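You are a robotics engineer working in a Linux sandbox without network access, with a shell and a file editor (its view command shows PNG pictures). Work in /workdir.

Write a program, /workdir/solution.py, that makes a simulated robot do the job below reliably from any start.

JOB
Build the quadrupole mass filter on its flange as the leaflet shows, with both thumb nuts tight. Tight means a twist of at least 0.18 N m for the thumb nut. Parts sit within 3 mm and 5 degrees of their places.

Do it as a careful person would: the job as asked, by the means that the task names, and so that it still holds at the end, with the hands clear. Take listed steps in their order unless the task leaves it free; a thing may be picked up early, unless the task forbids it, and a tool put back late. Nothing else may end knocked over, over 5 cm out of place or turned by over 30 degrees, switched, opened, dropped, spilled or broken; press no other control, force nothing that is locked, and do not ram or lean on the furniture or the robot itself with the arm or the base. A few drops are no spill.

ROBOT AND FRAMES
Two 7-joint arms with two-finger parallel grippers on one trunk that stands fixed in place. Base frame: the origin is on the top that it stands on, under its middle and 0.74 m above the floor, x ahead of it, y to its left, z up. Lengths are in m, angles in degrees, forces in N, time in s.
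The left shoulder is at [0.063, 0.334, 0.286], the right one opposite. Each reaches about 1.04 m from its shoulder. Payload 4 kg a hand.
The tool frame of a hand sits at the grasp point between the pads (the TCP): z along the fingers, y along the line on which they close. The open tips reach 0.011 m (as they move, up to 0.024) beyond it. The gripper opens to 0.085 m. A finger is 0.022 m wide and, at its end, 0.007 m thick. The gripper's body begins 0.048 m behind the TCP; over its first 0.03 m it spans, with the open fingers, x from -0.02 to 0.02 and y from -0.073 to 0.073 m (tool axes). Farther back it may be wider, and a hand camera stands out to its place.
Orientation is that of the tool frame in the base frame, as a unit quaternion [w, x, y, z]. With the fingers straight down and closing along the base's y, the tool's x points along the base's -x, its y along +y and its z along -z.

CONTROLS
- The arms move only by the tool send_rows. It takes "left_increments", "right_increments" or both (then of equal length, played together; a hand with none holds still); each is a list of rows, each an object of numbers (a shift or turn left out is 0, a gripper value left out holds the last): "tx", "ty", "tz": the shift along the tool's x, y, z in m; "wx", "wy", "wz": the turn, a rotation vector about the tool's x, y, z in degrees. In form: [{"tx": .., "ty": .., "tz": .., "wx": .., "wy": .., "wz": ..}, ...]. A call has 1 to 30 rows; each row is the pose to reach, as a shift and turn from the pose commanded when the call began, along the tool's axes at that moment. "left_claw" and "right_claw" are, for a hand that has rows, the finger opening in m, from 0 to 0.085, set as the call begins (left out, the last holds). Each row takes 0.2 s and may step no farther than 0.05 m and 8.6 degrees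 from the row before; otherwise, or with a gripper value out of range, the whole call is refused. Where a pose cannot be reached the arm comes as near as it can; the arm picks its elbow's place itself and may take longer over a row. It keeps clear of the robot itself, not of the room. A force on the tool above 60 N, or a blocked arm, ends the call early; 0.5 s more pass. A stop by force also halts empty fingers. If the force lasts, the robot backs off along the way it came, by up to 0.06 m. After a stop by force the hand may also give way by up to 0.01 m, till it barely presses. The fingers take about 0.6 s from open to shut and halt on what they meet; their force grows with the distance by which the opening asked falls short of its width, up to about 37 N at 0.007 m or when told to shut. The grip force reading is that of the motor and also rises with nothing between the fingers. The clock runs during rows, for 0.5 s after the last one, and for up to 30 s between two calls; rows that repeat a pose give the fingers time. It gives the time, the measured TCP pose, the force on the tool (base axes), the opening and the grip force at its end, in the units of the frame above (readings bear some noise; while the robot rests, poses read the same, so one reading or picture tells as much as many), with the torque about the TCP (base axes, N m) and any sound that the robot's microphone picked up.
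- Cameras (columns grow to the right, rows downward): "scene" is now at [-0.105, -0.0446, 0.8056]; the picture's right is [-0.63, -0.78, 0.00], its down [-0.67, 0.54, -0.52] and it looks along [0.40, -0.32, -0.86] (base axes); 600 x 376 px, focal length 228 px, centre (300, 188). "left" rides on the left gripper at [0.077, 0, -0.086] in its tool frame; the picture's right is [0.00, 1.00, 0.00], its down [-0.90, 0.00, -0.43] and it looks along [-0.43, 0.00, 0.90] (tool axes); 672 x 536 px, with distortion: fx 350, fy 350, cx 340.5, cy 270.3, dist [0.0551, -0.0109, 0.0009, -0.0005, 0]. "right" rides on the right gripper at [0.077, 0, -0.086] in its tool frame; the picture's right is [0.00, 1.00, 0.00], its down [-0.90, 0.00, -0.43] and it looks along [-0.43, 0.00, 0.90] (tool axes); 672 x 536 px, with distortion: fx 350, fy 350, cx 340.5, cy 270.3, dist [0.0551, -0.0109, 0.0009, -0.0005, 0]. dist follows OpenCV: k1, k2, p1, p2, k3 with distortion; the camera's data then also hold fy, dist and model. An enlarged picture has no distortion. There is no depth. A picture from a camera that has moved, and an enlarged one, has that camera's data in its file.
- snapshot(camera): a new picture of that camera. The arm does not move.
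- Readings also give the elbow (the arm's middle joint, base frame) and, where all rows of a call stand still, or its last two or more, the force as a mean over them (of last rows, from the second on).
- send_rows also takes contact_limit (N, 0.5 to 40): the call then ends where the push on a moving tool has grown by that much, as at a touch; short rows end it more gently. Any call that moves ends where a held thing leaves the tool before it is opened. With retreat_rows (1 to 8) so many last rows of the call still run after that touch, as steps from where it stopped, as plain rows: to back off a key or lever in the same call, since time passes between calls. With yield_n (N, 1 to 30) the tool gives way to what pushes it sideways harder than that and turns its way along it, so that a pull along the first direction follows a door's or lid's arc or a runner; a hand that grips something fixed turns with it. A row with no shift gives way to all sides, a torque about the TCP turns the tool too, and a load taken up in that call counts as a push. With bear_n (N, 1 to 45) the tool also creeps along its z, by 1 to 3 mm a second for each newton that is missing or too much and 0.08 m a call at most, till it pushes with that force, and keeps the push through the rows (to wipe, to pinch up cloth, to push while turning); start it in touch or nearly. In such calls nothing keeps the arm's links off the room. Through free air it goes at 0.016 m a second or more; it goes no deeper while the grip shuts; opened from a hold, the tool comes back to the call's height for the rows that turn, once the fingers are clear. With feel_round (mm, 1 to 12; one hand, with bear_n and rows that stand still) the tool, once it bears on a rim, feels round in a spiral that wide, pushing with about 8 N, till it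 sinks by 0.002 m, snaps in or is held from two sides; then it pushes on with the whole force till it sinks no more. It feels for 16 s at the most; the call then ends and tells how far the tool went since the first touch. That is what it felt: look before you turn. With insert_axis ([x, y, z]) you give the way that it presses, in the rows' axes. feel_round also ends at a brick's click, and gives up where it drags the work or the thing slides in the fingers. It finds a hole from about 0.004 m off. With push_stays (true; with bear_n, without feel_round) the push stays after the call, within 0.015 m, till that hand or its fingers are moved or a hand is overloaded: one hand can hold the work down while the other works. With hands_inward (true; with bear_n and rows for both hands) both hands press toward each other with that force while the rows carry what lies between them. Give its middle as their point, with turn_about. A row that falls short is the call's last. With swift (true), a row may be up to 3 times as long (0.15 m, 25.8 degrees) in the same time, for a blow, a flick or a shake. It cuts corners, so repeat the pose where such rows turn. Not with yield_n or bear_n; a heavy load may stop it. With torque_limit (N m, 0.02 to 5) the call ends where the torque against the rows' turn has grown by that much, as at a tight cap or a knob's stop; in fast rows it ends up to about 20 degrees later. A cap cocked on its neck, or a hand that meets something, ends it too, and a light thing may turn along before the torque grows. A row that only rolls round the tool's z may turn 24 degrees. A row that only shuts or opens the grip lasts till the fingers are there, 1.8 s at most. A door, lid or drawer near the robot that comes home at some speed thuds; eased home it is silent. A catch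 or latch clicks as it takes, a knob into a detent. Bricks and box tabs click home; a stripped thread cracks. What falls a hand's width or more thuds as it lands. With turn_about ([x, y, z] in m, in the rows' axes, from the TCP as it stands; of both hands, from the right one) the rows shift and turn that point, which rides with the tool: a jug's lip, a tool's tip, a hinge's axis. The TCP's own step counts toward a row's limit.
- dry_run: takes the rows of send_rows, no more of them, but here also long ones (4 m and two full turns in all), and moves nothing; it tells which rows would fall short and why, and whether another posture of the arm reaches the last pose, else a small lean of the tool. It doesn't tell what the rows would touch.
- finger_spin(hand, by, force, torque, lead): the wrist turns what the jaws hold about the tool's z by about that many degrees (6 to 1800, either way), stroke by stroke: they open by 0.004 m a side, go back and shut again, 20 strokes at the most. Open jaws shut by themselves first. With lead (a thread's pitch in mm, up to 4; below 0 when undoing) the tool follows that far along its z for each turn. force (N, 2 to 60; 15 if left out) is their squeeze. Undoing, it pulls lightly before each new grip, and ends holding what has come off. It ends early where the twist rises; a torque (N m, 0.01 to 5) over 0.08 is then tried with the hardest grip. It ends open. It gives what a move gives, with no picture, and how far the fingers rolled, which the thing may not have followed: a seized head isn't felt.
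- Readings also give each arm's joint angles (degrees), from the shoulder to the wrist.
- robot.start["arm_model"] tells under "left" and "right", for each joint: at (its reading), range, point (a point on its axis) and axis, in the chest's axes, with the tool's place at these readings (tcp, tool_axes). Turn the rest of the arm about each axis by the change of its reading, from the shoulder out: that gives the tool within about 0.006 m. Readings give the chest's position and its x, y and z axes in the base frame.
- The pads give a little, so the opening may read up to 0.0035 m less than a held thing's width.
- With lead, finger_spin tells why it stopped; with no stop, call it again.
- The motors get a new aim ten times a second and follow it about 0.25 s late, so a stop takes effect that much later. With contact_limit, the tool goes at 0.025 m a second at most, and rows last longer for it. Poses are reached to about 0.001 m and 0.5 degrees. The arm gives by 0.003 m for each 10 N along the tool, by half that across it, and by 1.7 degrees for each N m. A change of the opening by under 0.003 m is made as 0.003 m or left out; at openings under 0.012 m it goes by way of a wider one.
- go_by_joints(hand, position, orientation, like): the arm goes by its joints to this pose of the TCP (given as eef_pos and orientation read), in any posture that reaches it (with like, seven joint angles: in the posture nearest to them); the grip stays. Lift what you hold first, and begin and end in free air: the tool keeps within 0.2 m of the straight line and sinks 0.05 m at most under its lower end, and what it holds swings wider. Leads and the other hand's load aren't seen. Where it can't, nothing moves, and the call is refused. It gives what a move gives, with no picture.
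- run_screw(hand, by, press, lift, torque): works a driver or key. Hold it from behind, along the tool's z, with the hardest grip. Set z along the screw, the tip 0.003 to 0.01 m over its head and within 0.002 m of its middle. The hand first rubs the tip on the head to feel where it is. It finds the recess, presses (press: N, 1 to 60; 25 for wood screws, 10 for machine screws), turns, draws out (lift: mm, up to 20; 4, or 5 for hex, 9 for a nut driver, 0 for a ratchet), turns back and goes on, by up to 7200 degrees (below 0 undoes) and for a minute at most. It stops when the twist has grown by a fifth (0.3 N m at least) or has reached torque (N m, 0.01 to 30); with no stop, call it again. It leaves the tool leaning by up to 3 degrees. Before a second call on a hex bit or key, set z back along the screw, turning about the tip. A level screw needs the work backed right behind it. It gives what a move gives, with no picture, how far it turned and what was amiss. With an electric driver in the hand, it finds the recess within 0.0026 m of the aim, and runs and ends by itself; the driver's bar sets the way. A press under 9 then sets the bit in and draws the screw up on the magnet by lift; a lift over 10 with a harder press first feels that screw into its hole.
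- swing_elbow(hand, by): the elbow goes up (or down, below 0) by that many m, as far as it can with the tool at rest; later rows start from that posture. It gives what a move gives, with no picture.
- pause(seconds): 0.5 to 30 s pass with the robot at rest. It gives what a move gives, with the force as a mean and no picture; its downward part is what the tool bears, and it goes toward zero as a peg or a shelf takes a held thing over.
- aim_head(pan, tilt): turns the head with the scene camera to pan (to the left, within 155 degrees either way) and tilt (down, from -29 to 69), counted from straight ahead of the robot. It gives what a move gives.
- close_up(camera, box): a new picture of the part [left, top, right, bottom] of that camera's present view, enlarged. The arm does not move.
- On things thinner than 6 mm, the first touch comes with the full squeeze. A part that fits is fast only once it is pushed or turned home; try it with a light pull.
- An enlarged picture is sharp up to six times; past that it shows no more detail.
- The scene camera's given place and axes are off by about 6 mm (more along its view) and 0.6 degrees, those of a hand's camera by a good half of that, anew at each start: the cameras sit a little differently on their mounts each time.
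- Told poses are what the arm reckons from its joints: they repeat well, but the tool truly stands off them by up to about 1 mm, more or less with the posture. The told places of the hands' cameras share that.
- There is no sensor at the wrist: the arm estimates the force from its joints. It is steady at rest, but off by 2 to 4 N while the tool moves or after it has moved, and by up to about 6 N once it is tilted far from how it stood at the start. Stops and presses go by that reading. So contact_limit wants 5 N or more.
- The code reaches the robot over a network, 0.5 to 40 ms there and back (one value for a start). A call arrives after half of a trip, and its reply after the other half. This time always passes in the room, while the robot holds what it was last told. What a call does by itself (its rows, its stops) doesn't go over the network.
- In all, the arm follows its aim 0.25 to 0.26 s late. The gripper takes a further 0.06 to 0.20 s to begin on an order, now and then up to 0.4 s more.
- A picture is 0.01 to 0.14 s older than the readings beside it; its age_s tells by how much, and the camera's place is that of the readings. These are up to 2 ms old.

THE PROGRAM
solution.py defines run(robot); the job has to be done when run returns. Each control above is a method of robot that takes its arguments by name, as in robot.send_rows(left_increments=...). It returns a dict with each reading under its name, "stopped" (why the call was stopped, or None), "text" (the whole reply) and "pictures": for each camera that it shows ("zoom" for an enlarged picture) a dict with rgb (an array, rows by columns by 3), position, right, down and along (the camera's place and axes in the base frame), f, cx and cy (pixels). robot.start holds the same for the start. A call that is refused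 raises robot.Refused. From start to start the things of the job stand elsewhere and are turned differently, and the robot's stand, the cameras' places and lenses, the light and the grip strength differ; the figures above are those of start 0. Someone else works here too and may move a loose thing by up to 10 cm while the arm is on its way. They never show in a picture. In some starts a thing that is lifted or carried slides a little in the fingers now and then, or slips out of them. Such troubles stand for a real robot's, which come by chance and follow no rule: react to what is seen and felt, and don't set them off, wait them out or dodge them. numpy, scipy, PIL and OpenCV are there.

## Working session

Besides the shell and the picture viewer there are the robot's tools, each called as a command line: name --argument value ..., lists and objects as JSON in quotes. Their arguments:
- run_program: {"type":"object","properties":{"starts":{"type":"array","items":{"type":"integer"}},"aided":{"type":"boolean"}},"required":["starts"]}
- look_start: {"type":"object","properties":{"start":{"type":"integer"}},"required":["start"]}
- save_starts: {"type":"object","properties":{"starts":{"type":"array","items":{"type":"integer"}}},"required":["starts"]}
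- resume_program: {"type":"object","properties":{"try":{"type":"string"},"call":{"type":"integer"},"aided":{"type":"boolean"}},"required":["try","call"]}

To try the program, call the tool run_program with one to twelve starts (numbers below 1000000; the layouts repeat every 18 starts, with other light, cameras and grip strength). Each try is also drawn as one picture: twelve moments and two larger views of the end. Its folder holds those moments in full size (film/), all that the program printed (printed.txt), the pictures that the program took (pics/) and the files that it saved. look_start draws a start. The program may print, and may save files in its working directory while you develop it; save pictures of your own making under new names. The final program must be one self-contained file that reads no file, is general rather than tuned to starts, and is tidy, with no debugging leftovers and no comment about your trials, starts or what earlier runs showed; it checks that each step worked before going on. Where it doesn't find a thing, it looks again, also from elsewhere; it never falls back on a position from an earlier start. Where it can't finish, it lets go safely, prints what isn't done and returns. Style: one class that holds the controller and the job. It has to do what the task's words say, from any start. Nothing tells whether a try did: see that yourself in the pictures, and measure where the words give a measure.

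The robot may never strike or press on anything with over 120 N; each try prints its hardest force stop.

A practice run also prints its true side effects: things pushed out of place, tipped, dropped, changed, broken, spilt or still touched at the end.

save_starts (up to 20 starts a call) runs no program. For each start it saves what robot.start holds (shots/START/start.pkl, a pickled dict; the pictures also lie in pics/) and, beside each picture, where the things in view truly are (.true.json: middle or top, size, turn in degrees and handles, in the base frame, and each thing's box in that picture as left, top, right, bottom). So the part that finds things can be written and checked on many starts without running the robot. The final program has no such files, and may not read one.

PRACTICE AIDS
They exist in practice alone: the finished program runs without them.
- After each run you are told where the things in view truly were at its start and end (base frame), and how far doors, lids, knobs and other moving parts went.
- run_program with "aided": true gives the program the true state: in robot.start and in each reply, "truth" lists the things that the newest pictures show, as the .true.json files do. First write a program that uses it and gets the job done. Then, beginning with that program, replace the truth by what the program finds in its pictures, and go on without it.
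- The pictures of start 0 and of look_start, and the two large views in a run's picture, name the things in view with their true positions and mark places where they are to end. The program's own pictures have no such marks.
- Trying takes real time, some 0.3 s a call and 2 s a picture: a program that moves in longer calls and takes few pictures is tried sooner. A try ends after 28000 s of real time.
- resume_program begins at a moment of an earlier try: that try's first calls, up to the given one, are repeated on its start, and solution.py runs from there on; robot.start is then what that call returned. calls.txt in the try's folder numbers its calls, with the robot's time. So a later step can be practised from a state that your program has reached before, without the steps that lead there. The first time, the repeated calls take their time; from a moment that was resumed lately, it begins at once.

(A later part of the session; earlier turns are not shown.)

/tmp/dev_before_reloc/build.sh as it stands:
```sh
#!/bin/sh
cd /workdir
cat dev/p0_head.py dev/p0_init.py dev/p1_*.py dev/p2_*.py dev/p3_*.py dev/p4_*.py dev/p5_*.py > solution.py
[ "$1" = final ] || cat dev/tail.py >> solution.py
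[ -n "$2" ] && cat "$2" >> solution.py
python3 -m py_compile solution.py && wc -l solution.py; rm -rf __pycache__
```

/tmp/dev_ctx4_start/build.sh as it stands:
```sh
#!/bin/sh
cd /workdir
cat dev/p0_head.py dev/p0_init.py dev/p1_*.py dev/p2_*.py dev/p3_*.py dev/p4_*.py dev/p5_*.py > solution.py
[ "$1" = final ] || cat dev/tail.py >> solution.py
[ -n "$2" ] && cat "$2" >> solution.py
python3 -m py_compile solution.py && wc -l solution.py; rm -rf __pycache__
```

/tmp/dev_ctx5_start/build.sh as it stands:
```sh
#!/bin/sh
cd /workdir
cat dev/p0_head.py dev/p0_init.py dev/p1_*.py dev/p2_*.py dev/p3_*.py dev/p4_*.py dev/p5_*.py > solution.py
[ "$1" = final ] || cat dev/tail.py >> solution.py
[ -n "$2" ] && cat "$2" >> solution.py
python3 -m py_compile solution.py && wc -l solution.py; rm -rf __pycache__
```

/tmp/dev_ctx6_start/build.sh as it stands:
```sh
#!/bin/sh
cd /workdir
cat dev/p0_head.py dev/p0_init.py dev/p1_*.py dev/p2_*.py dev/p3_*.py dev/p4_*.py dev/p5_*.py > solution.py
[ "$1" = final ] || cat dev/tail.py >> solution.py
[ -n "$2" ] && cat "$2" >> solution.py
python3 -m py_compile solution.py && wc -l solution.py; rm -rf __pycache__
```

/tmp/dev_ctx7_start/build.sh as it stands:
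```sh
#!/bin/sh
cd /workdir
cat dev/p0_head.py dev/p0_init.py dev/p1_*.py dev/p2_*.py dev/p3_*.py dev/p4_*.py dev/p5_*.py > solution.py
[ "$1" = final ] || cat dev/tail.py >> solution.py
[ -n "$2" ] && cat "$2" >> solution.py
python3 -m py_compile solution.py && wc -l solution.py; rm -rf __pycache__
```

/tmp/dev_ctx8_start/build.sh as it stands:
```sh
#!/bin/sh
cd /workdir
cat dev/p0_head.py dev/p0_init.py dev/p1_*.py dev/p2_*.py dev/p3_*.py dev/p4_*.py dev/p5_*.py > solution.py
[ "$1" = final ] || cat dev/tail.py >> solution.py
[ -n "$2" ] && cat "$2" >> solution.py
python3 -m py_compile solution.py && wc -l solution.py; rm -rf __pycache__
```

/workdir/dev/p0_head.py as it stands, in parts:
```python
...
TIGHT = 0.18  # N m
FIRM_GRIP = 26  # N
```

run_program --starts '[1077,216,220,223]' --aided true

```text
start 1077: the program ran to its end; ended at 1103 s after 617 calls; force stops 0; side effects: none; picture: runs/061_start1077/film.png
truly, at the start (base frame, m): entrance lens middle [0.049, -0.217, 0.018], turned -8.0 degrees; white pole collar middle [0.168, -0.233, 0.024], turned -8.0 degrees; pink pole collar middle [0.166, -0.174, 0.022], turned 172.0 degrees; exit lens middle [0.059, -0.141, 0.02], turned -8.0 degrees; pole rod middle [0.582, -0.136, 0.058], turned 3.0 degrees; pole rod middle [0.626, -0.133, 0.058], turned 3.0 degrees; pole rod middle [0.67, -0.131, 0.058], turned 3.0 degrees; pole rod middle [0.714, -0.129, 0.058], turned 3.0 degrees; long sleeve middle [0.585, -0.192, 0.04], turned 3.0 degrees; short spacer middle [0.647, -0.257, 0.016], turned 120.0 degrees; long sleeve middle [0.717, -0.185, 0.04], turned 3.0 degrees; short spacer middle [0.633, -0.205, 0.016], turned 96.0 degrees; thumb nut middle [0.578, -0.23,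 0.016], turned -126.0 degrees; thumb nut middle [0.694, -0.238, 0.016], turned 3.0 degrees; quadrupole leaflet middle [0.73, 0.024, 0.133], turned -1.0 degrees; pole board middle [0.651, -0.188, 0.019], turned 3.0 degrees
truly, at the end (base frame, m): entrance lens middle [0.378, -0.19, 0.025], turned -3.0 degrees; white pole collar middle [0.378, -0.19, 0.035], turned -3.0 degrees; pink pole collar middle [0.378, -0.19, 0.113], turned 177.0 degrees; exit lens middle [0.379, -0.19, 0.137], turned -3.0 degrees; pole rod middle [0.386, -0.182, 0.081], turned -14.0 degrees; pole rod middle [0.386, -0.198, 0.081], turned 9.0 degrees; pole rod middle [0.371, -0.181, 0.081], turned 16.0 degrees; pole rod middle [0.37, -0.198, 0.081], turned -14.0 degrees; long sleeve middle [0.413, -0.191, 0.075], turned -26.0 degrees; short spacer middle [0.345, -0.188, 0.126], turned 117.0 degrees; long sleeve middle [0.345, -0.188, 0.075], turned -12.0 degrees; short spacer middle [0.413, -0.192, 0.126], turned 120.0 degrees; thumb nut middle [0.345, -0.188, 0.144], turned 174.0 degrees; thumb nut middle [0.413, -0.191, 0.144], turned -43.0 degrees; blue lab t-shirt middle [0.267, 0.042, 0.044], its own corners (two of the hem, then the upper outer ends) [[0.276, -0.052, 0.004], [0.248, 0.052, 0.002], [0.396, -0.038, 0.012], [0.208, -0.027, 0.001]], the middle of its top edge [0.3, 0.153, 0.004], 12% lying open
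Setback: the spacer is not where it was seen.
The mass filter is built, and both thumb nuts are tight.

start 216: the program ran to its end; ended at 1137 s after 627 calls; force stops 0; side effects: none; picture: runs/061_start216/film.png
truly, at the start (base frame, m): entrance lens middle [0.038, -0.2, 0.018], turned -4.0 degrees; white pole collar middle [0.159, -0.225, 0.024], turned -174.0 degrees; pink pole collar middle [0.163, -0.133, 0.022], turned -4.0 degrees; exit lens middle [0.043, -0.124, 0.02], turned -4.0 degrees; pole rod middle [0.601, -0.121, 0.058], turned -12.0 degrees; pole rod middle [0.644, -0.131, 0.058], turned -12.0 degrees; pole rod middle [0.687, -0.14, 0.058], turned -12.0 degrees; pole rod middle [0.73, -0.149, 0.058], turned -12.0 degrees; long sleeve middle [0.589, -0.176, 0.04], turned -12.0 degrees; short spacer middle [0.65, -0.18, 0.016], turned 15.0 degrees; long sleeve middle [0.718, -0.204, 0.04], turned -12.0 degrees; short spacer middle [0.619, -0.225, 0.016], turned -159.0 degrees; thumb nut middle [0.584, -0.21, 0.016], turned 80.0 degrees; thumb nut middle [0.674, -0.229, 0.016], turned -6.0 degrees; blue lab t-shirt middle [0.267, 0.042, 0.044], its own corners (two of the hem, then the upper outer ends) [[0.276, -0.052, 0.004], [0.248, 0.052, 0.002], [0.396, -0.039, 0.012], [0.208, -0.027, 0.001]], the middle of its top edge [0.3, 0.152, 0.004], 12% lying open; quadrupole flange middle [0.38, -0.19, 0.077], turned 0.0 degrees
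truly, at the end (base frame, m): entrance lens middle [0.38, -0.19, 0.025], turned -1.0 degrees; white pole collar middle [0.38, -0.19, 0.035], turned 179.0 degrees; pink pole collar middle [0.38, -0.19, 0.113], turned -1.0 degrees; exit lens middle [0.38, -0.19, 0.137], turned 0.0 degrees; pole rod middle [0.388, -0.182, 0.081], turned -35.0 degrees; pole rod middle [0.388, -0.198, 0.081], turned -6.0 degrees; pole rod middle [0.372, -0.182, 0.081], turned -2.0 degrees; pole rod middle [0.372, -0.198, 0.081], turned -35.0 degrees; long sleeve middle [0.346, -0.19, 0.075], turned -10.0 degrees; short spacer middle [0.414, -0.19, 0.126], turned -17.0 degrees; long sleeve middle [0.414, -0.19, 0.075], turned -9.0 degrees; short spacer middle [0.346, -0.19, 0.126], turned -144.0 degrees; thumb nut middle [0.346, -0.19, 0.144], turned 9.0 degrees; thumb nut middle [0.414, -0.19, 0.144], turned -79.0 degrees; blue lab t-shirt middle [0.267, 0.042, 0.044], its own corners (two of the hem, then the upper outer ends) [[0.276, -0.052, 0.004], [0.248, 0.052, 0.002], [0.396, -0.039, 0.012], [0.208, -0.027, 0.001]], the middle of its top edge [0.3, 0.152, 0.004], 12% lying open; quadrupole leaflet middle [0.637, 0.151, 0.133], turned -13.0 degrees
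The mass filter is built, and both thumb nuts are tight.

start 220: the program ran to its end; ended at 1169 s after 644 calls; force stops 0; side effects: none; picture: runs/061_start220/film.png
truly, at the start (base frame, m): entrance lens middle [0.047, -0.225, 0.018], turned 2.0 degrees; white pole collar middle [0.167, -0.222, 0.024], turned 2.0 degrees; pink pole collar middle [0.165, -0.146, 0.022], turned 2.0 degrees; exit lens middle [0.045, -0.149, 0.02], turned 2.0 degrees; pole rod middle [0.597, -0.125, 0.058], turned -8.0 degrees; pole rod middle [0.64, -0.131, 0.058], turned -8.0 degrees; pole rod middle [0.684, -0.137, 0.058], turned -8.0 degrees; pole rod middle [0.727, -0.143, 0.058], turned -8.0 degrees; long sleeve middle [0.589, -0.18, 0.04], turned -8.0 degrees; short spacer middle [0.648, -0.162, 0.016], turned 80.0 degrees; long sleeve middle [0.72, -0.199, 0.04], turned -8.0 degrees; short spacer middle [0.647, -0.217, 0.016], turned 101.0 degrees; thumb nut middle [0.591, -0.22, 0.016], turned 32.0 degrees; thumb nut middle [0.688, -0.247, 0.016], turned -8.0 degrees; quadrupole leaflet middle [0.678, 0.034, 0.133], turned 1.0 degrees; blue lab t-shirt middle [0.267, 0.042, 0.044], its own corners (two of the hem, then the upper outer ends) [[0.276, -0.052, 0.004], [0.248, 0.052, 0.002], [0.396, -0.039, 0.012], [0.208, -0.027, 0.001]], the middle of its top edge [0.3, 0.152, 0.004], 12% lying open
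truly, at the end (base frame, m): entrance lens middle [0.38, -0.19, 0.025], turned -1.0 degrees; white pole collar middle [0.38, -0.191, 0.035], turned 0.0 degrees; pink pole collar middle [0.38, -0.19, 0.113], turned 0.0 degrees; exit lens middle [0.38, -0.19, 0.137], turned 180.0 degrees; pole rod middle [0.388, -0.182, 0.081], turned -24.0 degrees; pole rod middle [0.388, -0.198, 0.081], turned -1.0 degrees; pole rod middle [0.372, -0.182, 0.081], turned 6.0 degrees; pole rod middle [0.372, -0.198, 0.081], turned -35.0 degrees; long sleeve middle [0.346, -0.19, 0.075], turned -29.0 degrees; short spacer middle [0.414, -0.19, 0.126], turned 15.0 degrees; long sleeve middle [0.414, -0.19, 0.075], turned -6.0 degrees; short spacer middle [0.346, -0.19, 0.126], turned 127.0 degrees; thumb nut middle [0.346, -0.19, 0.144], turned 8.0 degrees; thumb nut middle [0.414, -0.19, 0.144], turned -34.0 degrees; blue lab t-shirt middle [0.267, 0.042, 0.044], its own corners (two of the hem, then the upper outer ends) [[0.276, -0.052, 0.004], [0.248, 0.052, 0.002], [0.396, -0.039, 0.012], [0.208, -0.027, 0.001]], the middle of its top edge [0.3, 0.152, 0.004], 12% lying open
The mass filter is built, and both thumb nuts are tight.

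start 223: the program ran to its end; ended at 1096 s after 611 calls; force stops 0; side effects: none; picture: runs/061_start223/film.png
truly, at the start (base frame, m): entrance lens middle [0.053, -0.231, 0.018], turned 9.0 degrees; white pole collar middle [0.185, -0.221, 0.022], turned 91.0 degrees; pink pole collar middle [0.159, -0.137, 0.022], turned 9.0 degrees; exit lens middle [0.041, -0.156, 0.02], turned 9.0 degrees; pole rod middle [0.585, -0.155, 0.058], turned 10.0 degrees; pole rod middle [0.628, -0.148, 0.058], turned 10.0 degrees; pole rod middle [0.672, -0.14, 0.058], turned 10.0 degrees; pole rod middle [0.715, -0.132, 0.058], turned 10.0 degrees; long sleeve middle [0.595, -0.21, 0.04], turned 10.0 degrees; short spacer middle [0.638, -0.203, 0.016], turned 10.0 degrees; long sleeve middle [0.725, -0.187, 0.04], turned 10.0 degrees; short spacer middle [0.691, -0.21, 0.016], turned 9.0 degrees; thumb nut middle [0.607, -0.254, 0.016], turned -45.0 degrees; thumb nut middle [0.691, -0.248, 0.016], turned -141.0 degrees; quadrupole leaflet middle [0.632, 0.149, 0.133], turned 11.0 degrees; pole board middle [0.66, -0.199, 0.019], turned 10.0 degrees
truly, at the end (base frame, m): entrance lens middle [0.38, -0.191, 0.025], turned 179.0 degrees; white pole collar middle [0.38, -0.19, 0.035], turned 179.0 degrees; pink pole collar middle [0.38, -0.19, 0.113], turned -2.0 degrees; exit lens middle [0.381, -0.19, 0.137], turned 178.0 degrees; pole rod middle [0.388, -0.182, 0.081], turned -18.0 degrees; pole rod middle [0.372, -0.182, 0.081], turned 39.0 degrees; pole rod middle [0.387, -0.198, 0.081], turned 10.0 degrees; pole rod middle [0.371, -0.198, 0.081], turned -13.0 degrees; long sleeve middle [0.346, -0.189, 0.075], turned -21.0 degrees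; short spacer middle [0.346, -0.189, 0.126], turned 9.0 degrees; long sleeve middle [0.414, -0.191, 0.075], turned 52.0 degrees; short spacer middle [0.414, -0.191, 0.126], turned 84.0 degrees; thumb nut middle [0.346, -0.189, 0.144], turned -82.0 degrees; thumb nut middle [0.414, -0.191, 0.144], turned 170.0 degrees; blue lab t-shirt middle [0.267, 0.042, 0.044], its own corners (two of the hem, then the upper outer ends) [[0.276, -0.052, 0.004], [0.248, 0.052, 0.002], [0.396, -0.039, 0.012], [0.208, -0.027, 0.001]], the middle of its top edge [0.3, 0.152, 0.004], 12% lying open; quadrupole leaflet middle [0.632, 0.149, 0.133], turned 11.0 degrees
The mass filter is built, and both thumb nuts are tight.
```

```bash
cd /workdir && cp /tmp/final_v2.py solution.py && for d in runs/061_*; do echo == $d; grep "wring" $d/dev.txt | awk '{n=0; s=""; mx=-9; mn=9; for(i=1;i<=NF;i++) if($i ~ /\//) {n++; split($i,a,"/"); last=a[3]; if(a[1]+0>mx) mx=a[1]+0; if(a[1]+0<mn) mn=a[1]+0}; printf "%s%d [%sN %s..%s]; ", ($0 ~ /True/ ? "" : "F"), n, last, mn, mx}'; echo; grep -h MARGIN $d/dev.txt | cut -c13-; done
```

```text
== runs/061_start1077
16 [31N -0.09..0.5]; 16 [33N -0.06..0.53]; 10 [32N -0.12..0.43]; 9 [32N -0.05..0.33]; 
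MARGIN grip 26 nut [1.0, 1.0] flange [-2.0, -2.0, -2.0]
MARGIN grip 34 nut [0.0, 0.0] flange [-2.0, -2.0, -3.0]
== runs/061_start216
11 [21N 0.1..0.42]; 18 [30N 0.06..0.59]; 16 [30N 0.16..0.51]; 12 [32N 0..0.54]; 
MARGIN grip 29 nut [3.0, 3.0] flange [0.0, 0.0, 0.0]
MARGIN grip 29 nut [0.0, 0.0] flange [0.0, 0.0, 0.0]
== runs/061_start220
18 [22N -0.04..0.31]; 12 [22N 0.08..0.3]; 12 [21N -0.01..0.28]; 12 [22N -0.15..0.4]; 
MARGIN grip 22 nut [0.0, 0.0] flange [0.0, 0.0, 0.0]
MARGIN grip 22 nut [0.0, 0.0] flange [0.0, 0.0, 0.0]
== runs/061_start223
14 [32N 0.02..0.53]; 14 [32N 0.01..0.54]; 9 [37N 0.07..0.46]; 8 [36N -0.06..0.34]; 
MARGIN grip 37 nut [0.0, 2.0] flange [-1.0, -1.0, -1.0]
MARGIN grip 38 nut [0.0, 0.0] flange [-1.0, -1.0, -1.0]
```

```bash
cd /workdir && grep wring runs/061_start216/dev.txt | head -2 | cut -c1-330; rm -rf runs/061*/pics; dev/build.sh final && cp solution.py /tmp/final_v3.py && awk 'length>120' solution.py | wc -l && python3 - <<'EOF'
import ast,re
src=open('/workdir/solution.py').read(); t=ast.parse(src)
names=[n.name for n in ast.walk(t) if isinstance(n,ast.FunctionDef)]+[x.id for n in t.body if isinstance(n,ast.Assign) for g in n.targets for x in ast.walk(g) if isinstance(x,ast.Name)]
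print('unused:',[n for n in names if len(re.findall(r'\b'+n+r'\b',src))<2])
EOF
```

```text
1010.2 #508 wring True 0.19/25.2/23 0.18/25.2/23 0.19/25.2/29 0.17/25.2/29 0.27/25.2/29 0.12/24.8/21 0.10/24.4/20 0.21/24.0/20 0.34/24.4/20 0.42/24.4/20 0.23/24.8/21 (0.1s)
1042.6 #538 wring True 0.21/24.8/21 0.15/24.8/22 0.18/24.8/22 0.17/24.8/22 0.26/24.8/29 0.27/24.8/29 0.50/24.8/29 0.54/24.8/29 0.59/25.2/29 0.30/25.2/30 0.46/25.2/30 0.27/25.2/29 0.06/24.8/28 0.28/24.4/27 0.44/24.4/27 0.41/24.4/27 0.51/24.8/28 0.31/25.2/30 (0.1s)
1661 solution.py
0
unused: ['__init__']
```

```bash
cd /workdir && sed -i 's/^FIRM_GRIP = 26  # N$/FIRM_GRIP = 30  # N/' dev/p0_head.py && dev/build.sh final && cp solution.py /tmp/final_v3.py && grep -n "FIRM_GRIP" solution.py
```

```text
1661 solution.py
288:FIRM_GRIP = 30  # N
1606:            if self.now[hand + "_gripper_force"] > FIRM_GRIP:
```

run_program --starts '[300,301,302,303,304,305,306,307,308,309,310,311]'

```text
start 300: the program ran to its end; ended at 1147 s after 622 calls; force stops 0; side effects: none; picture: runs/062_start300/film.png
truly, at the start (base frame, m): entrance lens middle [0.044, -0.216, 0.018], turned -2.0 degrees; white pole collar middle [0.151, -0.25, 0.021], turned -86.0 degrees; pink pole collar middle [0.177, -0.124, 0.022], turned -172.0 degrees; exit lens middle [0.046, -0.14, 0.02], turned -2.0 degrees; pole rod middle [0.587, -0.124, 0.058], turned -6.0 degrees; pole rod middle [0.631, -0.129, 0.058], turned -6.0 degrees; pole rod middle [0.675, -0.134, 0.058], turned -6.0 degrees; pole rod middle [0.718, -0.139, 0.058], turned -6.0 degrees; long sleeve middle [0.581, -0.18, 0.04], turned -6.0 degrees; short spacer middle [0.641, -0.158, 0.016], turned 9.0 degrees; long sleeve middle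 [0.712, -0.195, 0.04], turned -6.0 degrees; short spacer middle [0.683, -0.192, 0.016], turned -44.0 degrees; thumb nut middle [0.6, -0.235, 0.016], turned -6.0 degrees; thumb nut middle [0.682, -0.244, 0.016], turned -6.0 degrees; blue lab t-shirt middle [0.267, 0.042, 0.044], its own corners (two of the hem, then the upper outer ends) [[0.276, -0.052, 0.004], [0.248, 0.052, 0.002], [0.396, -0.038, 0.012], [0.208, -0.027, 0.001]], the middle of its top edge [0.3, 0.153, 0.004], 12% lying open; quadrupole flange middle [0.38, -0.19, 0.077], turned 0.0 degrees
truly, at the end (base frame, m): entrance lens middle [0.38, -0.19, 0.025], turned 0.0 degrees; white pole collar middle [0.38, -0.19, 0.035], turned 0.0 degrees; pink pole collar middle [0.38, -0.19, 0.113], turned 180.0 degrees; exit lens middle [0.381, -0.19, 0.137], turned 179.0 degrees; pole rod middle [0.388, -0.182, 0.081], turned -20.0 degrees; pole rod middle [0.388, -0.198, 0.081], turned 13.0 degrees; pole rod middle [0.372, -0.182, 0.081], turned 10.0 degrees; pole rod middle [0.372, -0.198, 0.081], turned -16.0 degrees; long sleeve middle [0.346, -0.19, 0.075], turned -7.0 degrees; short spacer middle [0.414, -0.19, 0.126], turned -60.0 degrees; long sleeve middle [0.414, -0.19, 0.075], turned -35.0 degrees; short spacer middle [0.346, -0.19, 0.126], turned -19.0 degrees; thumb nut middle [0.346, -0.19, 0.144], turned -52.0 degrees; thumb nut middle [0.414, -0.19, 0.144], turned -68.0 degrees; blue lab t-shirt middle [0.267, 0.042, 0.044], its own corners (two of the hem, then the upper outer ends) [[0.276, -0.052, 0.004], [0.248, 0.052, 0.002], [0.396, -0.038, 0.012], [0.208, -0.027, 0.001]], the middle of its top edge [0.3, 0.153, 0.004], 12% lying open
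The mass filter is built, and both thumb nuts are tight.

start 301: the program ran to its end; ended at 1100 s after 590 calls; force stops 0; side effects: none; picture: runs/062_start301/film.png
truly, at the start (base frame, m): entrance lens middle [0.049, -0.235, 0.018], turned 0.0 degrees; white pole collar middle [0.177, -0.256, 0.022], turned 54.0 degrees; pink pole collar middle [0.169, -0.159, 0.022], turned 0.0 degrees; exit lens middle [0.049, -0.159, 0.02], turned 0.0 degrees; pole rod middle [0.581, -0.128, 0.058], turned 3.0 degrees; pole rod middle [0.625, -0.126, 0.058], turned 3.0 degrees; pole rod middle [0.669, -0.123, 0.058], turned 3.0 degrees; pole rod middle [0.713, -0.12, 0.058], turned 3.0 degrees; long sleeve middle [0.584, -0.184, 0.04], turned 3.0 degrees; short spacer middle [0.659, -0.184, 0.016], turned 70.0 degrees; long sleeve middle [0.716, -0.176, 0.04], turned 3.0 degrees; short spacer middle [0.656, -0.227, 0.016], turned 45.0 degrees; thumb nut middle [0.613, -0.234, 0.016], turned 3.0 degrees; thumb nut middle [0.694, -0.23, 0.016], turned 3.0 degrees; quadrupole leaflet middle [0.643, 0.099, 0.133], turned -3.0 degrees; pole board middle [0.65, -0.18, 0.019], turned 3.0 degrees
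truly, at the end (base frame, m): entrance lens middle [0.381, -0.189, 0.025], turned 1.0 degrees; white pole collar middle [0.381, -0.189, 0.035], turned -179.0 degrees; pink pole collar middle [0.381, -0.189, 0.113], turned 1.0 degrees; exit lens middle [0.38, -0.189, 0.137], turned -180.0 degrees; pole rod middle [0.389, -0.181, 0.081], turned -10.0 degrees; pole rod middle [0.373, -0.181, 0.081], turned 19.0 degrees; pole rod middle [0.389, -0.197, 0.081], turned -3.0 degrees; pole rod middle [0.373, -0.197, 0.081], turned -9.0 degrees; long sleeve middle [0.347, -0.19, 0.075], turned -10.0 degrees; short spacer middle [0.415, -0.189, 0.126], turned 54.0 degrees; long sleeve middle [0.415, -0.189, 0.075], turned -22.0 degrees; short spacer middle [0.347, -0.19, 0.126], turned 59.0 degrees; thumb nut middle [0.415, -0.188, 0.144], turned -41.0 degrees; thumb nut middle [0.347, -0.19, 0.144], turned -29.0 degrees; blue lab t-shirt middle [0.267, 0.042, 0.044], its own corners (two of the hem, then the upper outer ends) [[0.276, -0.052, 0.004], [0.248, 0.052, 0.002], [0.396, -0.038, 0.012], [0.208, -0.027, 0.001]], the middle of its top edge [0.3, 0.153, 0.004], 12% lying open
The mass filter is built, and both thumb nuts are tight.

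start 302: the program ran to its end; ended at 1126 s after 616 calls; force stops 0; side effects: none; picture: runs/062_start302/film.png
truly, at the start (base frame, m): entrance lens middle [0.053, -0.21, 0.018], turned -7.0 degrees; white pole collar middle [0.189, -0.239, 0.024], turned 42.0 degrees; pink pole collar middle [0.161, -0.123, 0.021], turned -86.0 degrees; exit lens middle [0.063, -0.135, 0.02], turned -7.0 degrees; pole rod middle [0.58, -0.127, 0.058], turned -2.0 degrees; pole rod middle [0.624, -0.128, 0.058], turned -2.0 degrees; pole rod middle [0.668, -0.13, 0.058], turned -2.0 degrees; pole rod middle [0.712, -0.131, 0.058], turned -2.0 degrees; long sleeve middle [0.578, -0.183, 0.04], turned -2.0 degrees; short spacer middle [0.621, -0.165, 0.016], turned 44.0 degrees; long sleeve middle [0.71, -0.187, 0.04], turned -2.0 degrees; short spacer middle [0.591, -0.156, 0.016], turned -78.0 degrees; thumb nut middle [0.622, -0.223, 0.016], turned -61.0 degrees; thumb nut middle [0.695, -0.257, 0.016], turned 42.0 degrees; quadrupole leaflet middle [0.638, 0.095, 0.133], turned -5.0 degrees; blue lab t-shirt middle [0.267, 0.042, 0.044], its own corners (two of the hem, then the upper outer ends) [[0.276, -0.052, 0.004], [0.248, 0.052, 0.002], [0.396, -0.039, 0.012], [0.208, -0.027, 0.001]], the middle of its top edge [0.3, 0.152, 0.004], 12% lying open
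truly, at the end (base frame, m): entrance lens middle [0.38, -0.19, 0.025], turned 0.0 degrees; white pole collar middle [0.38, -0.191, 0.035], turned 180.0 degrees; pink pole collar middle [0.38, -0.191, 0.113], turned 179.0 degrees; exit lens middle [0.38, -0.191, 0.137], turned -1.0 degrees; pole rod middle [0.388, -0.183, 0.081], turned -9.0 degrees; pole rod middle [0.372, -0.182, 0.081], turned -3.0 degrees; pole rod middle [0.388, -0.199, 0.081], turned -4.0 degrees; pole rod middle [0.372, -0.199, 0.081], turned -34.0 degrees; long sleeve middle [0.346, -0.19, 0.075], turned 0.0 degrees; short spacer middle [0.346, -0.19, 0.126], turned -23.0 degrees; long sleeve middle [0.414, -0.191, 0.075], turned -32.0 degrees; short spacer middle [0.414, -0.191, 0.126], turned -155.0 degrees; thumb nut middle [0.414, -0.191, 0.144], turned -98.0 degrees; thumb nut middle [0.346, -0.19, 0.144], turned 15.0 degrees; blue lab t-shirt middle [0.267, 0.042, 0.044], its own corners (two of the hem, then the upper outer ends) [[0.276, -0.052, 0.004], [0.248, 0.052, 0.002], [0.396, -0.039, 0.012], [0.208, -0.027, 0.001]], the middle of its top edge [0.3, 0.152, 0.004], 12% lying open
Setback: the exit lens slipped out of the fingers.
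The mass filter is built, and both thumb nuts are tight.

start 303: the program ran to its end; ended at 1140 s after 632 calls; force stops 0; side effects: none; picture: runs/062_start303/film.png
truly, at the start (base frame, m): entrance lens middle [0.049, -0.217, 0.018], turned -8.0 degrees; white pole collar middle [0.168, -0.233, 0.024], turned -8.0 degrees; pink pole collar middle [0.166, -0.174, 0.022], turned 172.0 degrees; exit lens middle [0.059, -0.141, 0.02], turned -8.0 degrees; pole rod middle [0.582, -0.136, 0.058], turned 3.0 degrees; pole rod middle [0.626, -0.134, 0.058], turned 3.0 degrees; pole rod middle [0.67, -0.131, 0.058], turned 3.0 degrees; pole rod middle [0.714, -0.129, 0.058], turned 3.0 degrees; long sleeve middle [0.585, -0.192, 0.04], turned 3.0 degrees; short spacer middle [0.647, -0.257, 0.016], turned 120.0 degrees; long sleeve middle [0.716, -0.185, 0.04], turned 3.0 degrees; short spacer middle [0.633, -0.205, 0.016], turned 96.0 degrees; thumb nut middle [0.578, -0.23, 0.016], turned -126.0 degrees; thumb nut middle [0.694, -0.238, 0.016], turned 3.0 degrees; quadrupole leaflet middle [0.73, 0.023, 0.133], turned -1.0 degrees; pole board middle [0.651, -0.188, 0.019], turned 3.0 degrees
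truly, at the end (base frame, m): entrance lens middle [0.38, -0.191, 0.025], turned 0.0 degrees; white pole collar middle [0.38, -0.191, 0.035], turned -1.0 degrees; pink pole collar middle [0.38, -0.191, 0.113], turned -180.0 degrees; exit lens middle [0.381, -0.191, 0.137], turned 0.0 degrees; pole rod middle [0.388, -0.183, 0.081], turned -11.0 degrees; pole rod middle [0.372, -0.183, 0.081], turned 18.0 degrees; pole rod middle [0.388, -0.199, 0.081], turned -12.0 degrees; pole rod middle [0.372, -0.199, 0.081], turned -12.0 degrees; long sleeve middle [0.346, -0.191, 0.075], turned -8.0 degrees; short spacer middle [0.346, -0.191, 0.126], turned 122.0 degrees; long sleeve middle [0.414, -0.191, 0.075], turned -25.0 degrees; short spacer middle [0.414, -0.191, 0.126], turned -170.0 degrees; thumb nut middle [0.346, -0.191, 0.144], turned -169.0 degrees; thumb nut middle [0.414, -0.191, 0.144], turned -42.0 degrees; blue lab t-shirt middle [0.267, 0.042, 0.044], its own corners (two of the hem, then the upper outer ends) [[0.276, -0.052, 0.004], [0.248, 0.052, 0.002], [0.396, -0.039, 0.012], [0.208, -0.027, 0.001]], the middle of its top edge [0.3, 0.152, 0.004], 12% lying open
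The mass filter is built, and both thumb nuts are tight.

start 304: the program ran to its end; ended at 1160 s after 632 calls; force stops 0; side effects: none; picture: runs/062_start304/film.png
truly, at the start (base frame, m): entrance lens middle [0.045, -0.209, 0.018], turned 4.0 degrees; white pole collar middle [0.165, -0.2, 0.024], turned 4.0 degrees; pink pole collar middle [0.159, -0.124, 0.022], turned 4.0 degrees; exit lens middle [0.039, -0.134, 0.02], turned 4.0 degrees; pole rod middle [0.584, -0.137, 0.058], turned 1.0 degrees; pole rod middle [0.628, -0.136, 0.058], turned 1.0 degrees; pole rod middle [0.672, -0.136, 0.058], turned 1.0 degrees; pole rod middle [0.716, -0.135, 0.058], turned 1.0 degrees; long sleeve middle [0.585, -0.193, 0.04], turned 1.0 degrees; short spacer middle [0.655, -0.251, 0.016], turned 149.0 degrees; long sleeve middle [0.717, -0.191, 0.04], turned 1.0 degrees; short spacer middle [0.691, -0.22, 0.016], turned -64.0 degrees; thumb nut middle [0.629, -0.192, 0.016], turned 13.0 degrees; thumb nut middle [0.606, -0.248, 0.016], turned -35.0 degrees; quadrupole leaflet middle [0.665, 0.055, 0.133], turned -15.0 degrees; pole board middle [0.651, -0.192, 0.019], turned 1.0 degrees
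truly, at the end (base frame, m): entrance lens middle [0.38, -0.191, 0.025], turned 0.0 degrees; white pole collar middle [0.381, -0.19, 0.035], turned 0.0 degrees; pink pole collar middle [0.381, -0.19, 0.113], turned 0.0 degrees; exit lens middle [0.381, -0.19, 0.137], turned 180.0 degrees; pole rod middle [0.388, -0.182, 0.081], turned -12.0 degrees; pole rod middle [0.389, -0.198, 0.081], turned 14.0 degrees; pole rod middle [0.373, -0.182, 0.081], turned -1.0 degrees; pole rod middle [0.373, -0.198, 0.081], turned -12.0 degrees; long sleeve middle [0.346, -0.19, 0.075], turned -12.0 degrees; short spacer middle [0.414, -0.19, 0.126], turned 152.0 degrees; long sleeve middle [0.415, -0.19, 0.075], turned -27.0 degrees; short spacer middle [0.347, -0.19, 0.126], turned -60.0 degrees; thumb nut middle [0.414, -0.19, 0.144], turned -93.0 degrees; thumb nut middle [0.346, -0.19, 0.144], turned -85.0 degrees; blue lab t-shirt middle [0.267, 0.042, 0.044], its own corners (two of the hem, then the upper outer ends) [[0.276, -0.052, 0.004], [0.248, 0.052, 0.002], [0.396, -0.038, 0.012], [0.208, -0.027, 0.001]], the middle of its top edge [0.3, 0.153, 0.004], 12% lying open
The mass filter is built, and both thumb nuts are tight.

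start 305: the program ran to its end; ended at 1132 s after 612 calls; force stops 0; side effects: none; picture: runs/062_start305/film.png
truly, at the start (base frame, m): entrance lens middle [0.05, -0.228, 0.018], turned 0.0 degrees; white pole collar middle [0.191, -0.261, 0.022], turned 37.0 degrees; pink pole collar middle [0.17, -0.152, 0.022], turned 0.0 degrees; exit lens middle [0.05, -0.152, 0.02], turned 0.0 degrees; pole rod middle [0.581, -0.144, 0.058], turned -9.0 degrees; pole rod middle [0.624, -0.151, 0.058], turned -9.0 degrees; pole rod middle [0.668, -0.158, 0.058], turned -9.0 degrees; pole rod middle [0.711, -0.165, 0.058], turned -9.0 degrees; long sleeve middle [0.572, -0.199, 0.04], turned -9.0 degrees; short spacer middle [0.7, -0.246, 0.016], turned -8.0 degrees; long sleeve middle [0.702, -0.22, 0.04], turned -9.0 degrees; short spacer middle [0.659, -0.213, 0.016], turned -9.0 degrees; thumb nut middle [0.588, -0.254, 0.016], turned -9.0 degrees; thumb nut middle [0.652, -0.244, 0.016], turned 79.0 degrees; quadrupole leaflet middle [0.65, 0.094, 0.133], turned 2.0 degrees; pole board middle [0.637, -0.209, 0.019], turned -9.0 degrees
truly, at the end (base frame, m): entrance lens middle [0.38, -0.19, 0.025], turned 0.0 degrees; white pole collar middle [0.38, -0.19, 0.035], turned -180.0 degrees; pink pole collar middle [0.38, -0.19, 0.113], turned 0.0 degrees; exit lens middle [0.38, -0.19, 0.137], turned -179.0 degrees; pole rod middle [0.387, -0.182, 0.081], turned -31.0 degrees; pole rod middle [0.388, -0.198, 0.081], turned 4.0 degrees; pole rod middle [0.372, -0.182, 0.081], turned 5.0 degrees; pole rod middle [0.372, -0.198, 0.081], turned -33.0 degrees; long sleeve middle [0.346, -0.19, 0.075], turned -9.0 degrees; short spacer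 middle [0.346, -0.19, 0.126], turned -56.0 degrees; long sleeve middle [0.414, -0.19, 0.075], turned -39.0 degrees; short spacer middle [0.414, -0.19, 0.126], turned -67.0 degrees; thumb nut middle [0.414, -0.19, 0.144], turned -106.0 degrees; thumb nut middle [0.346, -0.19, 0.144], turned 19.0 degrees; blue lab t-shirt middle [0.267, 0.042, 0.044], its own corners (two of the hem, then the upper outer ends) [[0.276, -0.052, 0.004], [0.248, 0.052, 0.002], [0.396, -0.039, 0.012], [0.208, -0.027, 0.001]], the middle of its top edge [0.3, 0.152, 0.004], 12% lying open
The mass filter is built, and both thumb nuts are tight.

start 306: the program ran to its end; ended at 1089 s after 576 calls; force stops 0; side effects: none; picture: runs/062_start306/film.png
truly, at the start (base frame, m): entrance lens middle [0.038, -0.2, 0.018], turned -4.0 degrees; white pole collar middle [0.159, -0.225, 0.024], turned -174.0 degrees; pink pole collar middle [0.163, -0.133, 0.022], turned -4.0 degrees; exit lens middle [0.043, -0.124, 0.02], turned -4.0 degrees; pole rod middle [0.601, -0.121, 0.058], turned -12.0 degrees; pole rod middle [0.644, -0.131, 0.058], turned -12.0 degrees; pole rod middle [0.687, -0.14, 0.058], turned -12.0 degrees; pole rod middle [0.73, -0.149, 0.058], turned -12.0 degrees; long sleeve middle [0.589, -0.176, 0.04], turned -12.0 degrees; short spacer middle [0.65, -0.18, 0.016], turned 15.0 degrees; long sleeve middle [0.718, -0.204, 0.04], turned -12.0 degrees; short spacer middle [0.619, -0.225, 0.016], turned -159.0 degrees; thumb nut middle [0.584, -0.21, 0.016], turned 80.0 degrees; thumb nut middle [0.674, -0.229, 0.016], turned -6.0 degrees; blue lab t-shirt middle [0.267, 0.042, 0.044], its own corners (two of the hem, then the upper outer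 ends) [[0.276, -0.052, 0.004], [0.248, 0.052, 0.002], [0.396, -0.039, 0.012], [0.208, -0.027, 0.001]], the middle of its top edge [0.3, 0.152, 0.004], 12% lying open; quadrupole flange middle [0.38, -0.19, 0.077], turned 0.0 degrees
truly, at the end (base frame, m): entrance lens middle [0.378, -0.194, 0.025], turned 1.0 degrees; white pole collar middle [0.378, -0.194, 0.035], turned -179.0 degrees; pink pole collar middle [0.378, -0.193, 0.113], turned 1.0 degrees; exit lens middle [0.378, -0.193, 0.137], turned 0.0 degrees; pole rod middle [0.386, -0.201, 0.081], turned 19.0 degrees; pole rod middle [0.386, -0.186, 0.081], turned -30.0 degrees; pole rod middle [0.37, -0.185, 0.081], turned 1.0 degrees; pole rod middle [0.37, -0.201, 0.081], turned -34.0 degrees; long sleeve middle [0.343, -0.194, 0.075], turned -8.0 degrees; short spacer middle [0.412, -0.193, 0.126], turned -17.0 degrees; long sleeve middle [0.411, -0.193, 0.075], turned -42.0 degrees; short spacer middle [0.344, -0.194, 0.126], turned -143.0 degrees; thumb nut middle [0.343, -0.194, 0.144], turned 2.0 degrees; thumb nut middle [0.411, -0.193, 0.144], turned -101.0 degrees; blue lab t-shirt middle [0.267, 0.042, 0.044], its own corners (two of the hem, then the upper outer ends) [[0.276, -0.052, 0.004], [0.248, 0.052, 0.002], [0.396, -0.039, 0.012], [0.208, -0.027, 0.001]], the middle of its top edge [0.3, 0.152, 0.004], 12% lying open; quadrupole leaflet middle [0.637, 0.151, 0.133], turned -13.0 degrees
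Setback: the white collar slipped out of the fingers.
The mass filter is built, and both thumb nuts are tight.

start 307: the program ran to its end; ended at 1085 s after 565 calls; force stops 0; side effects: none; picture: runs/062_start307/film.png
truly, at the start (base frame, m): entrance lens middle [0.155, -0.205, 0.018], turned -14.0 degrees; white pole collar middle [0.239, -0.246, 0.024], turned 13.0 degrees; pink pole collar middle [0.29, -0.161, 0.022], turned -14.0 degrees; exit lens middle [0.174, -0.132, 0.02], turned -14.0 degrees; pole rod middle [0.672, -0.136, 0.058], turned 1.0 degrees; pole rod middle [0.716, -0.136, 0.058], turned 1.0 degrees; long sleeve middle [0.672, -0.192, 0.04], turned 1.0 degrees; short spacer middle [0.769, -0.2, 0.016], turned -140.0 degrees; long sleeve middle [0.804, -0.191, 0.04], turned 1.0 degrees; short spacer middle [0.815, -0.235, 0.016], turned -69.0 degrees; thumb nut middle [0.698, -0.244, 0.016], turned 1.0 degrees; thumb nut middle [0.78, -0.243, 0.016], turned 1.0 degrees; blue lab t-shirt middle [0.367, 0.042, 0.044], its own corners (two of the hem, then the upper outer ends) [[0.376, -0.052, 0.004], [0.348, 0.052, 0.002], [0.496, -0.038, 0.012], [0.308, -0.027, 0.001]], the middle of its top edge [0.4, 0.153, 0.004], 12% lying open; quadrupole leaflet middle [0.803, 0.1, 0.133], turned 20.0 degrees; quadrupole flange middle [0.48, -0.19, 0.077], turned 0.0 degrees; pole board middle [0.738, -0.192, 0.019], turned 1.0 degrees
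truly, at the end (base frame, m): entrance lens middle [0.48, -0.19, 0.025], turned -1.0 degrees; white pole collar middle [0.48, -0.19, 0.035], turned 180.0 degrees; pink pole collar middle [0.48, -0.19, 0.113], turned 0.0 degrees; exit lens middle [0.481, -0.19, 0.137], turned 0.0 degrees; pole rod middle [0.472, -0.182, 0.081], turned 2.0 degrees; pole rod middle [0.488, -0.198, 0.081], turned -42.0 degrees; pole rod middle [0.472, -0.198, 0.081], turned -12.0 degrees; long sleeve middle [0.446, -0.19, 0.075], turned -30.0 degrees; short spacer middle [0.514, -0.19, 0.126], turned -82.0 degrees; long sleeve middle [0.514, -0.19, 0.075], turned -16.0 degrees; short spacer middle [0.446, -0.19, 0.126], turned -67.0 degrees; thumb nut middle [0.446, -0.19, 0.144], turned -88.0 degrees; thumb nut middle [0.514, -0.19, 0.144], turned -65.0 degrees; blue lab t-shirt middle [0.367, 0.042, 0.044], its own corners (two of the hem, then the upper outer ends) [[0.376, -0.052, 0.004], [0.348, 0.052, 0.002], [0.496, -0.038, 0.012], [0.308, -0.027, 0.001]], the middle of its top edge [0.4, 0.153, 0.004], 12% lying open
The mass filter is built, and both thumb nuts are tight.

start 308: the program ran to its end; ended at 1115 s after 606 calls; force stops 0; side effects: none; picture: runs/062_start308/film.png
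truly, at the start (base frame, m): entrance lens middle [0.065, -0.227, 0.018], turned 2.0 degrees; white pole collar middle [0.182, -0.213, 0.024], turned 175.0 degrees; pink pole collar middle [0.182, -0.147, 0.022], turned 2.0 degrees; exit lens middle [0.062, -0.151, 0.02], turned 2.0 degrees; pole rod middle [0.575, -0.166, 0.058], turned 8.0 degrees; pole rod middle [0.619, -0.159, 0.058], turned 8.0 degrees; pole rod middle [0.662, -0.153, 0.058], turned 8.0 degrees; pole rod middle [0.706, -0.146, 0.058], turned 8.0 degrees; long sleeve middle [0.583, -0.221, 0.04], turned 8.0 degrees; short spacer middle [0.656, -0.244, 0.016], turned -93.0 degrees; long sleeve middle [0.714, -0.202, 0.04], turned 8.0 degrees; short spacer middle [0.67, -0.208, 0.016], turned 8.0 degrees; thumb nut middle [0.6, -0.258, 0.016], turned 105.0 degrees; thumb nut middle [0.697, -0.257, 0.016], turned 8.0 degrees; quadrupole leaflet middle [0.656, 0.02, 0.133], turned -1.0 degrees; pole board middle [0.649, -0.211, 0.019], turned 8.0 degrees
truly, at the end (base frame, m): entrance lens middle [0.38, -0.189, 0.025], turned -1.0 degrees; white pole collar middle [0.38, -0.19, 0.035], turned 179.0 degrees; pink pole collar middle [0.38, -0.19, 0.113], turned -1.0 degrees; exit lens middle [0.381, -0.19, 0.137], turned 179.0 degrees; pole rod middle [0.388, -0.182, 0.081], turned -12.0 degrees; pole rod middle [0.372, -0.182, 0.081], turned 19.0 degrees; pole rod middle [0.388, -0.198, 0.081], turned 10.0 degrees; pole rod middle [0.372, -0.198, 0.081], turned -18.0 degrees; long sleeve middle [0.414, -0.19, 0.075], turned -34.0 degrees; short spacer middle [0.346, -0.189, 0.126], turned -62.0 degrees; long sleeve middle [0.346, -0.189, 0.075], turned -24.0 degrees; short spacer middle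 [0.414, -0.19, 0.126], turned 19.0 degrees; thumb nut middle [0.414, -0.19, 0.144], turned 76.0 degrees; thumb nut middle [0.346, -0.189, 0.144], turned -16.0 degrees; blue lab t-shirt middle [0.267, 0.042, 0.044], its own corners (two of the hem, then the upper outer ends) [[0.276, -0.052, 0.004], [0.248, 0.052, 0.002], [0.396, -0.038, 0.012], [0.208, -0.027, 0.001]], the middle of its top edge [0.3, 0.153, 0.004], 12% lying open
The mass filter is built, and both thumb nuts are tight.

start 309: the program ran to its end; ended at 1110 s after 598 calls; force stops 0; side effects: none; picture: runs/062_start309/film.png
truly, at the start (base frame, m): entrance lens middle [0.056, -0.231, 0.018], turned -2.0 degrees; white pole collar middle [0.176, -0.234, 0.024], turned -2.0 degrees; pink pole collar middle [0.168, -0.171, 0.022], turned 176.0 degrees; exit lens middle [0.058, -0.155, 0.02], turned -2.0 degrees; pole rod middle [0.582, -0.142, 0.058], turned 5.0 degrees; pole rod middle [0.626, -0.138, 0.058], turned 5.0 degrees; pole rod middle [0.67, -0.135, 0.058], turned 5.0 degrees; pole rod middle [0.714, -0.131, 0.058], turned 5.0 degrees; long sleeve middle [0.587, -0.198, 0.04], turned 5.0 degrees; short spacer middle [0.615, -0.185, 0.016], turned 65.0 degrees; long sleeve middle [0.718, -0.187, 0.04], turned 5.0 degrees; short spacer middle [0.666, -0.184, 0.016], turned -77.0 degrees; thumb nut middle [0.646, -0.232, 0.016], turned 32.0 degrees; thumb nut middle [0.698, -0.241, 0.016], turned 5.0 degrees; blue lab t-shirt middle [0.267, 0.042, 0.044], its own corners (two of the hem, then the upper outer ends) [[0.276, -0.052, 0.004], [0.248, 0.052, 0.002], [0.396, -0.039, 0.012], [0.208, -0.027, 0.001]], the middle of its top edge [0.3, 0.152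, 0.004], 12% lying open; quadrupole flange middle [0.38, -0.19, 0.077], turned 0.0 degrees
truly, at the end (base frame, m): entrance lens middle [0.38, -0.19, 0.025], turned 0.0 degrees; white pole collar middle [0.38, -0.191, 0.035], turned 0.0 degrees; pink pole collar middle [0.38, -0.19, 0.113], turned -180.0 degrees; exit lens middle [0.38, -0.191, 0.137], turned 0.0 degrees; pole rod middle [0.388, -0.183, 0.081], turned -36.0 degrees; pole rod middle [0.372, -0.183, 0.081], turned 20.0 degrees; pole rod middle [0.388, -0.199, 0.081], turned -11.0 degrees; pole rod middle [0.372, -0.199, 0.081], turned -11.0 degrees; long sleeve middle [0.346, -0.19, 0.075], turned -8.0 degrees; short spacer middle [0.346, -0.19, 0.126], turned 140.0 degrees; long sleeve middle [0.414, -0.191, 0.075], turned -22.0 degrees; short spacer middle [0.414, -0.191, 0.126], turned -18.0 degrees; thumb nut middle [0.414, -0.19, 0.144], turned -23.0 degrees; thumb nut middle [0.346, -0.19, 0.144], turned -35.0 degrees; blue lab t-shirt middle [0.267, 0.042, 0.044], its own corners (two of the hem, then the upper outer ends) [[0.276, -0.052, 0.004], [0.248, 0.052, 0.002], [0.396, -0.039, 0.012], [0.208, -0.027, 0.001]], the middle of its top edge [0.3, 0.152, 0.004], 12% lying open
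The mass filter is built, and both thumb nuts are tight.

start 310: the program ran to its end; ended at 1174 s after 629 calls; force stops 0; side effects: none; picture: runs/062_start310/film.png
truly, at the start (base frame, m): entrance lens middle [0.047, -0.225, 0.018], turned 2.0 degrees; white pole collar middle [0.167, -0.222, 0.024], turned 2.0 degrees; pink pole collar middle [0.165, -0.146, 0.022], turned 2.0 degrees; exit lens middle [0.045, -0.149, 0.02], turned 2.0 degrees; pole rod middle [0.597, -0.125, 0.058], turned -8.0 degrees; pole rod middle [0.64, -0.131, 0.058], turned -8.0 degrees; pole rod middle [0.684, -0.137, 0.058], turned -8.0 degrees; pole rod middle [0.727, -0.143, 0.058], turned -8.0 degrees; long sleeve middle [0.589, -0.18, 0.04], turned -8.0 degrees; short spacer middle [0.648, -0.162, 0.016], turned 80.0 degrees; long sleeve middle [0.72, -0.198, 0.04], turned -8.0 degrees; short spacer middle [0.648, -0.217, 0.016], turned 101.0 degrees; thumb nut middle [0.591, -0.22, 0.016], turned 32.0 degrees; thumb nut middle [0.688, -0.246, 0.016], turned -8.0 degrees; quadrupole leaflet middle [0.678, 0.034, 0.133], turned 1.0 degrees; pole board middle [0.654, -0.189, 0.019], turned -8.0 degrees
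truly, at the end (base frame, m): entrance lens middle [0.379, -0.19, 0.025], turned 0.0 degrees; white pole collar middle [0.381, -0.19, 0.035], turned 0.0 degrees; pink pole collar middle [0.38, -0.19, 0.113], turned 1.0 degrees; exit lens middle [0.38, -0.19, 0.137], turned -179.0 degrees; pole rod middle [0.389, -0.182, 0.081], turned -21.0 degrees; pole rod middle [0.388, -0.198, 0.081], turned -5.0 degrees; pole rod middle [0.372, -0.182, 0.081], turned 7.0 degrees; pole rod middle [0.373, -0.198, 0.081], turned -25.0 degrees; long sleeve middle [0.346, -0.19, 0.075], turned -23.0 degrees; short spacer middle [0.414, -0.19, 0.126], turned 19.0 degrees; long sleeve middle [0.414, -0.19, 0.075], turned -17.0 degrees; short spacer middle [0.346, -0.19, 0.126], turned 126.0 degrees; thumb nut middle [0.346, -0.19, 0.144], turned -36.0 degrees; thumb nut middle [0.414, -0.19, 0.144], turned -54.0 degrees; blue lab t-shirt middle [0.267, 0.042, 0.044], its own corners (two of the hem, then the upper outer ends) [[0.276, -0.052, 0.004], [0.248, 0.052, 0.002], [0.396, -0.038, 0.012], [0.208, -0.027, 0.001]], the middle of its top edge [0.3, 0.153, 0.004], 12% lying open
Setback: the spacer cannot be made out between the fingers.
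The mass filter is built, and both thumb nuts are tight.

start 311: the program ran to its end; ended at 1782 s after 1016 calls; force stops 0; side effects: none; picture: runs/062_start311/film.png
truly, at the start (base frame, m): entrance lens middle [0.034, -0.205, 0.018], turned -8.0 degrees; white pole collar middle [0.161, -0.252, 0.022], turned 60.0 degrees; pink pole collar middle [0.175, -0.143, 0.022], turned -7.0 degrees; exit lens middle [0.044, -0.13, 0.02], turned -8.0 degrees; pole rod middle [0.577, -0.141, 0.058], turned 7.0 degrees; pole rod middle [0.621, -0.136, 0.058], turned 7.0 degrees; pole rod middle [0.665, -0.13, 0.058], turned 7.0 degrees; pole rod middle [0.708, -0.125, 0.058], turned 7.0 degrees; long sleeve middle [0.584, -0.197, 0.04], turned 7.0 degrees; short spacer middle [0.628, -0.191, 0.016], turned 7.0 degrees; long sleeve middle [0.715, -0.181, 0.04], turned 7.0 degrees; short spacer middle [0.6, -0.167, 0.016], turned -142.0 degrees; thumb nut middle [0.606, -0.25, 0.016], turned -178.0 degrees; thumb nut middle [0.672, -0.227, 0.016], turned 108.0 degrees; quadrupole leaflet middle [0.703, 0.08, 0.133], turned -7.0 degrees; pole board middle [0.65, -0.189, 0.019], turned 7.0 degrees
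truly, at the end (base frame, m): entrance lens middle [0.381, -0.19, 0.026], turned 0.0 degrees; white pole collar middle [0.38, -0.19, 0.035], turned 180.0 degrees; pink pole collar middle [0.38, -0.19, 0.113], turned 0.0 degrees; exit lens middle [0.044, -0.13, 0.02], turned -8.0 degrees; pole rod middle [0.388, -0.181, 0.081], turned -11.0 degrees; pole rod middle [0.388, -0.198, 0.081], turned 13.0 degrees; pole rod middle [0.372, -0.182, 0.081], turned 7.0 degrees; pole rod middle [0.614, -0.155, 0.014], turned 97.0 degrees; long sleeve middle [0.346, -0.19, 0.075], turned -7.0 degrees; short spacer middle [0.628, -0.191, 0.016], turned 7.0 degrees; long sleeve middle [0.414, -0.19, 0.075], turned -22.0 degrees; short spacer middle [0.599, -0.171, 0.016], turned -144.0 degrees; thumb nut middle [0.606, -0.25, 0.016], turned -178.0 degrees; thumb nut middle [0.672, -0.227, 0.016], turned 108.0 degrees; blue lab t-shirt middle [0.267, 0.042, 0.044], its own corners (two of the hem, then the upper outer ends) [[0.276, -0.052, 0.004], [0.248, 0.052, 0.002], [0.396, -0.038, 0.012], [0.208, -0.027, 0.001]], the middle of its top edge [0.3, 0.153, 0.004], 12% lying open
Setback: the rod slipped out of the fingers.
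Setback: there is no way to take the rod.
Setback: there is no way to take the rod.
Setback: the rod is not where it was seen.
Setback: the rod is not where it was seen.
Setback: there is no way to take the rod.
Setback: the rod is not where it was seen.
Setback: the rod is not where it was seen.
Setback: there is no way to take the rod.
Setback: the rod is not where it was seen.
Setback: there is no way to take the rod.
Setback: the fingers met something on their way to the rod.
Setback: there is no way to take the rod.
Not finished: the rod is not in its seat. Still to do: rod, spacer, spacer, exit lens, nut, nut, tightening the nuts.
```

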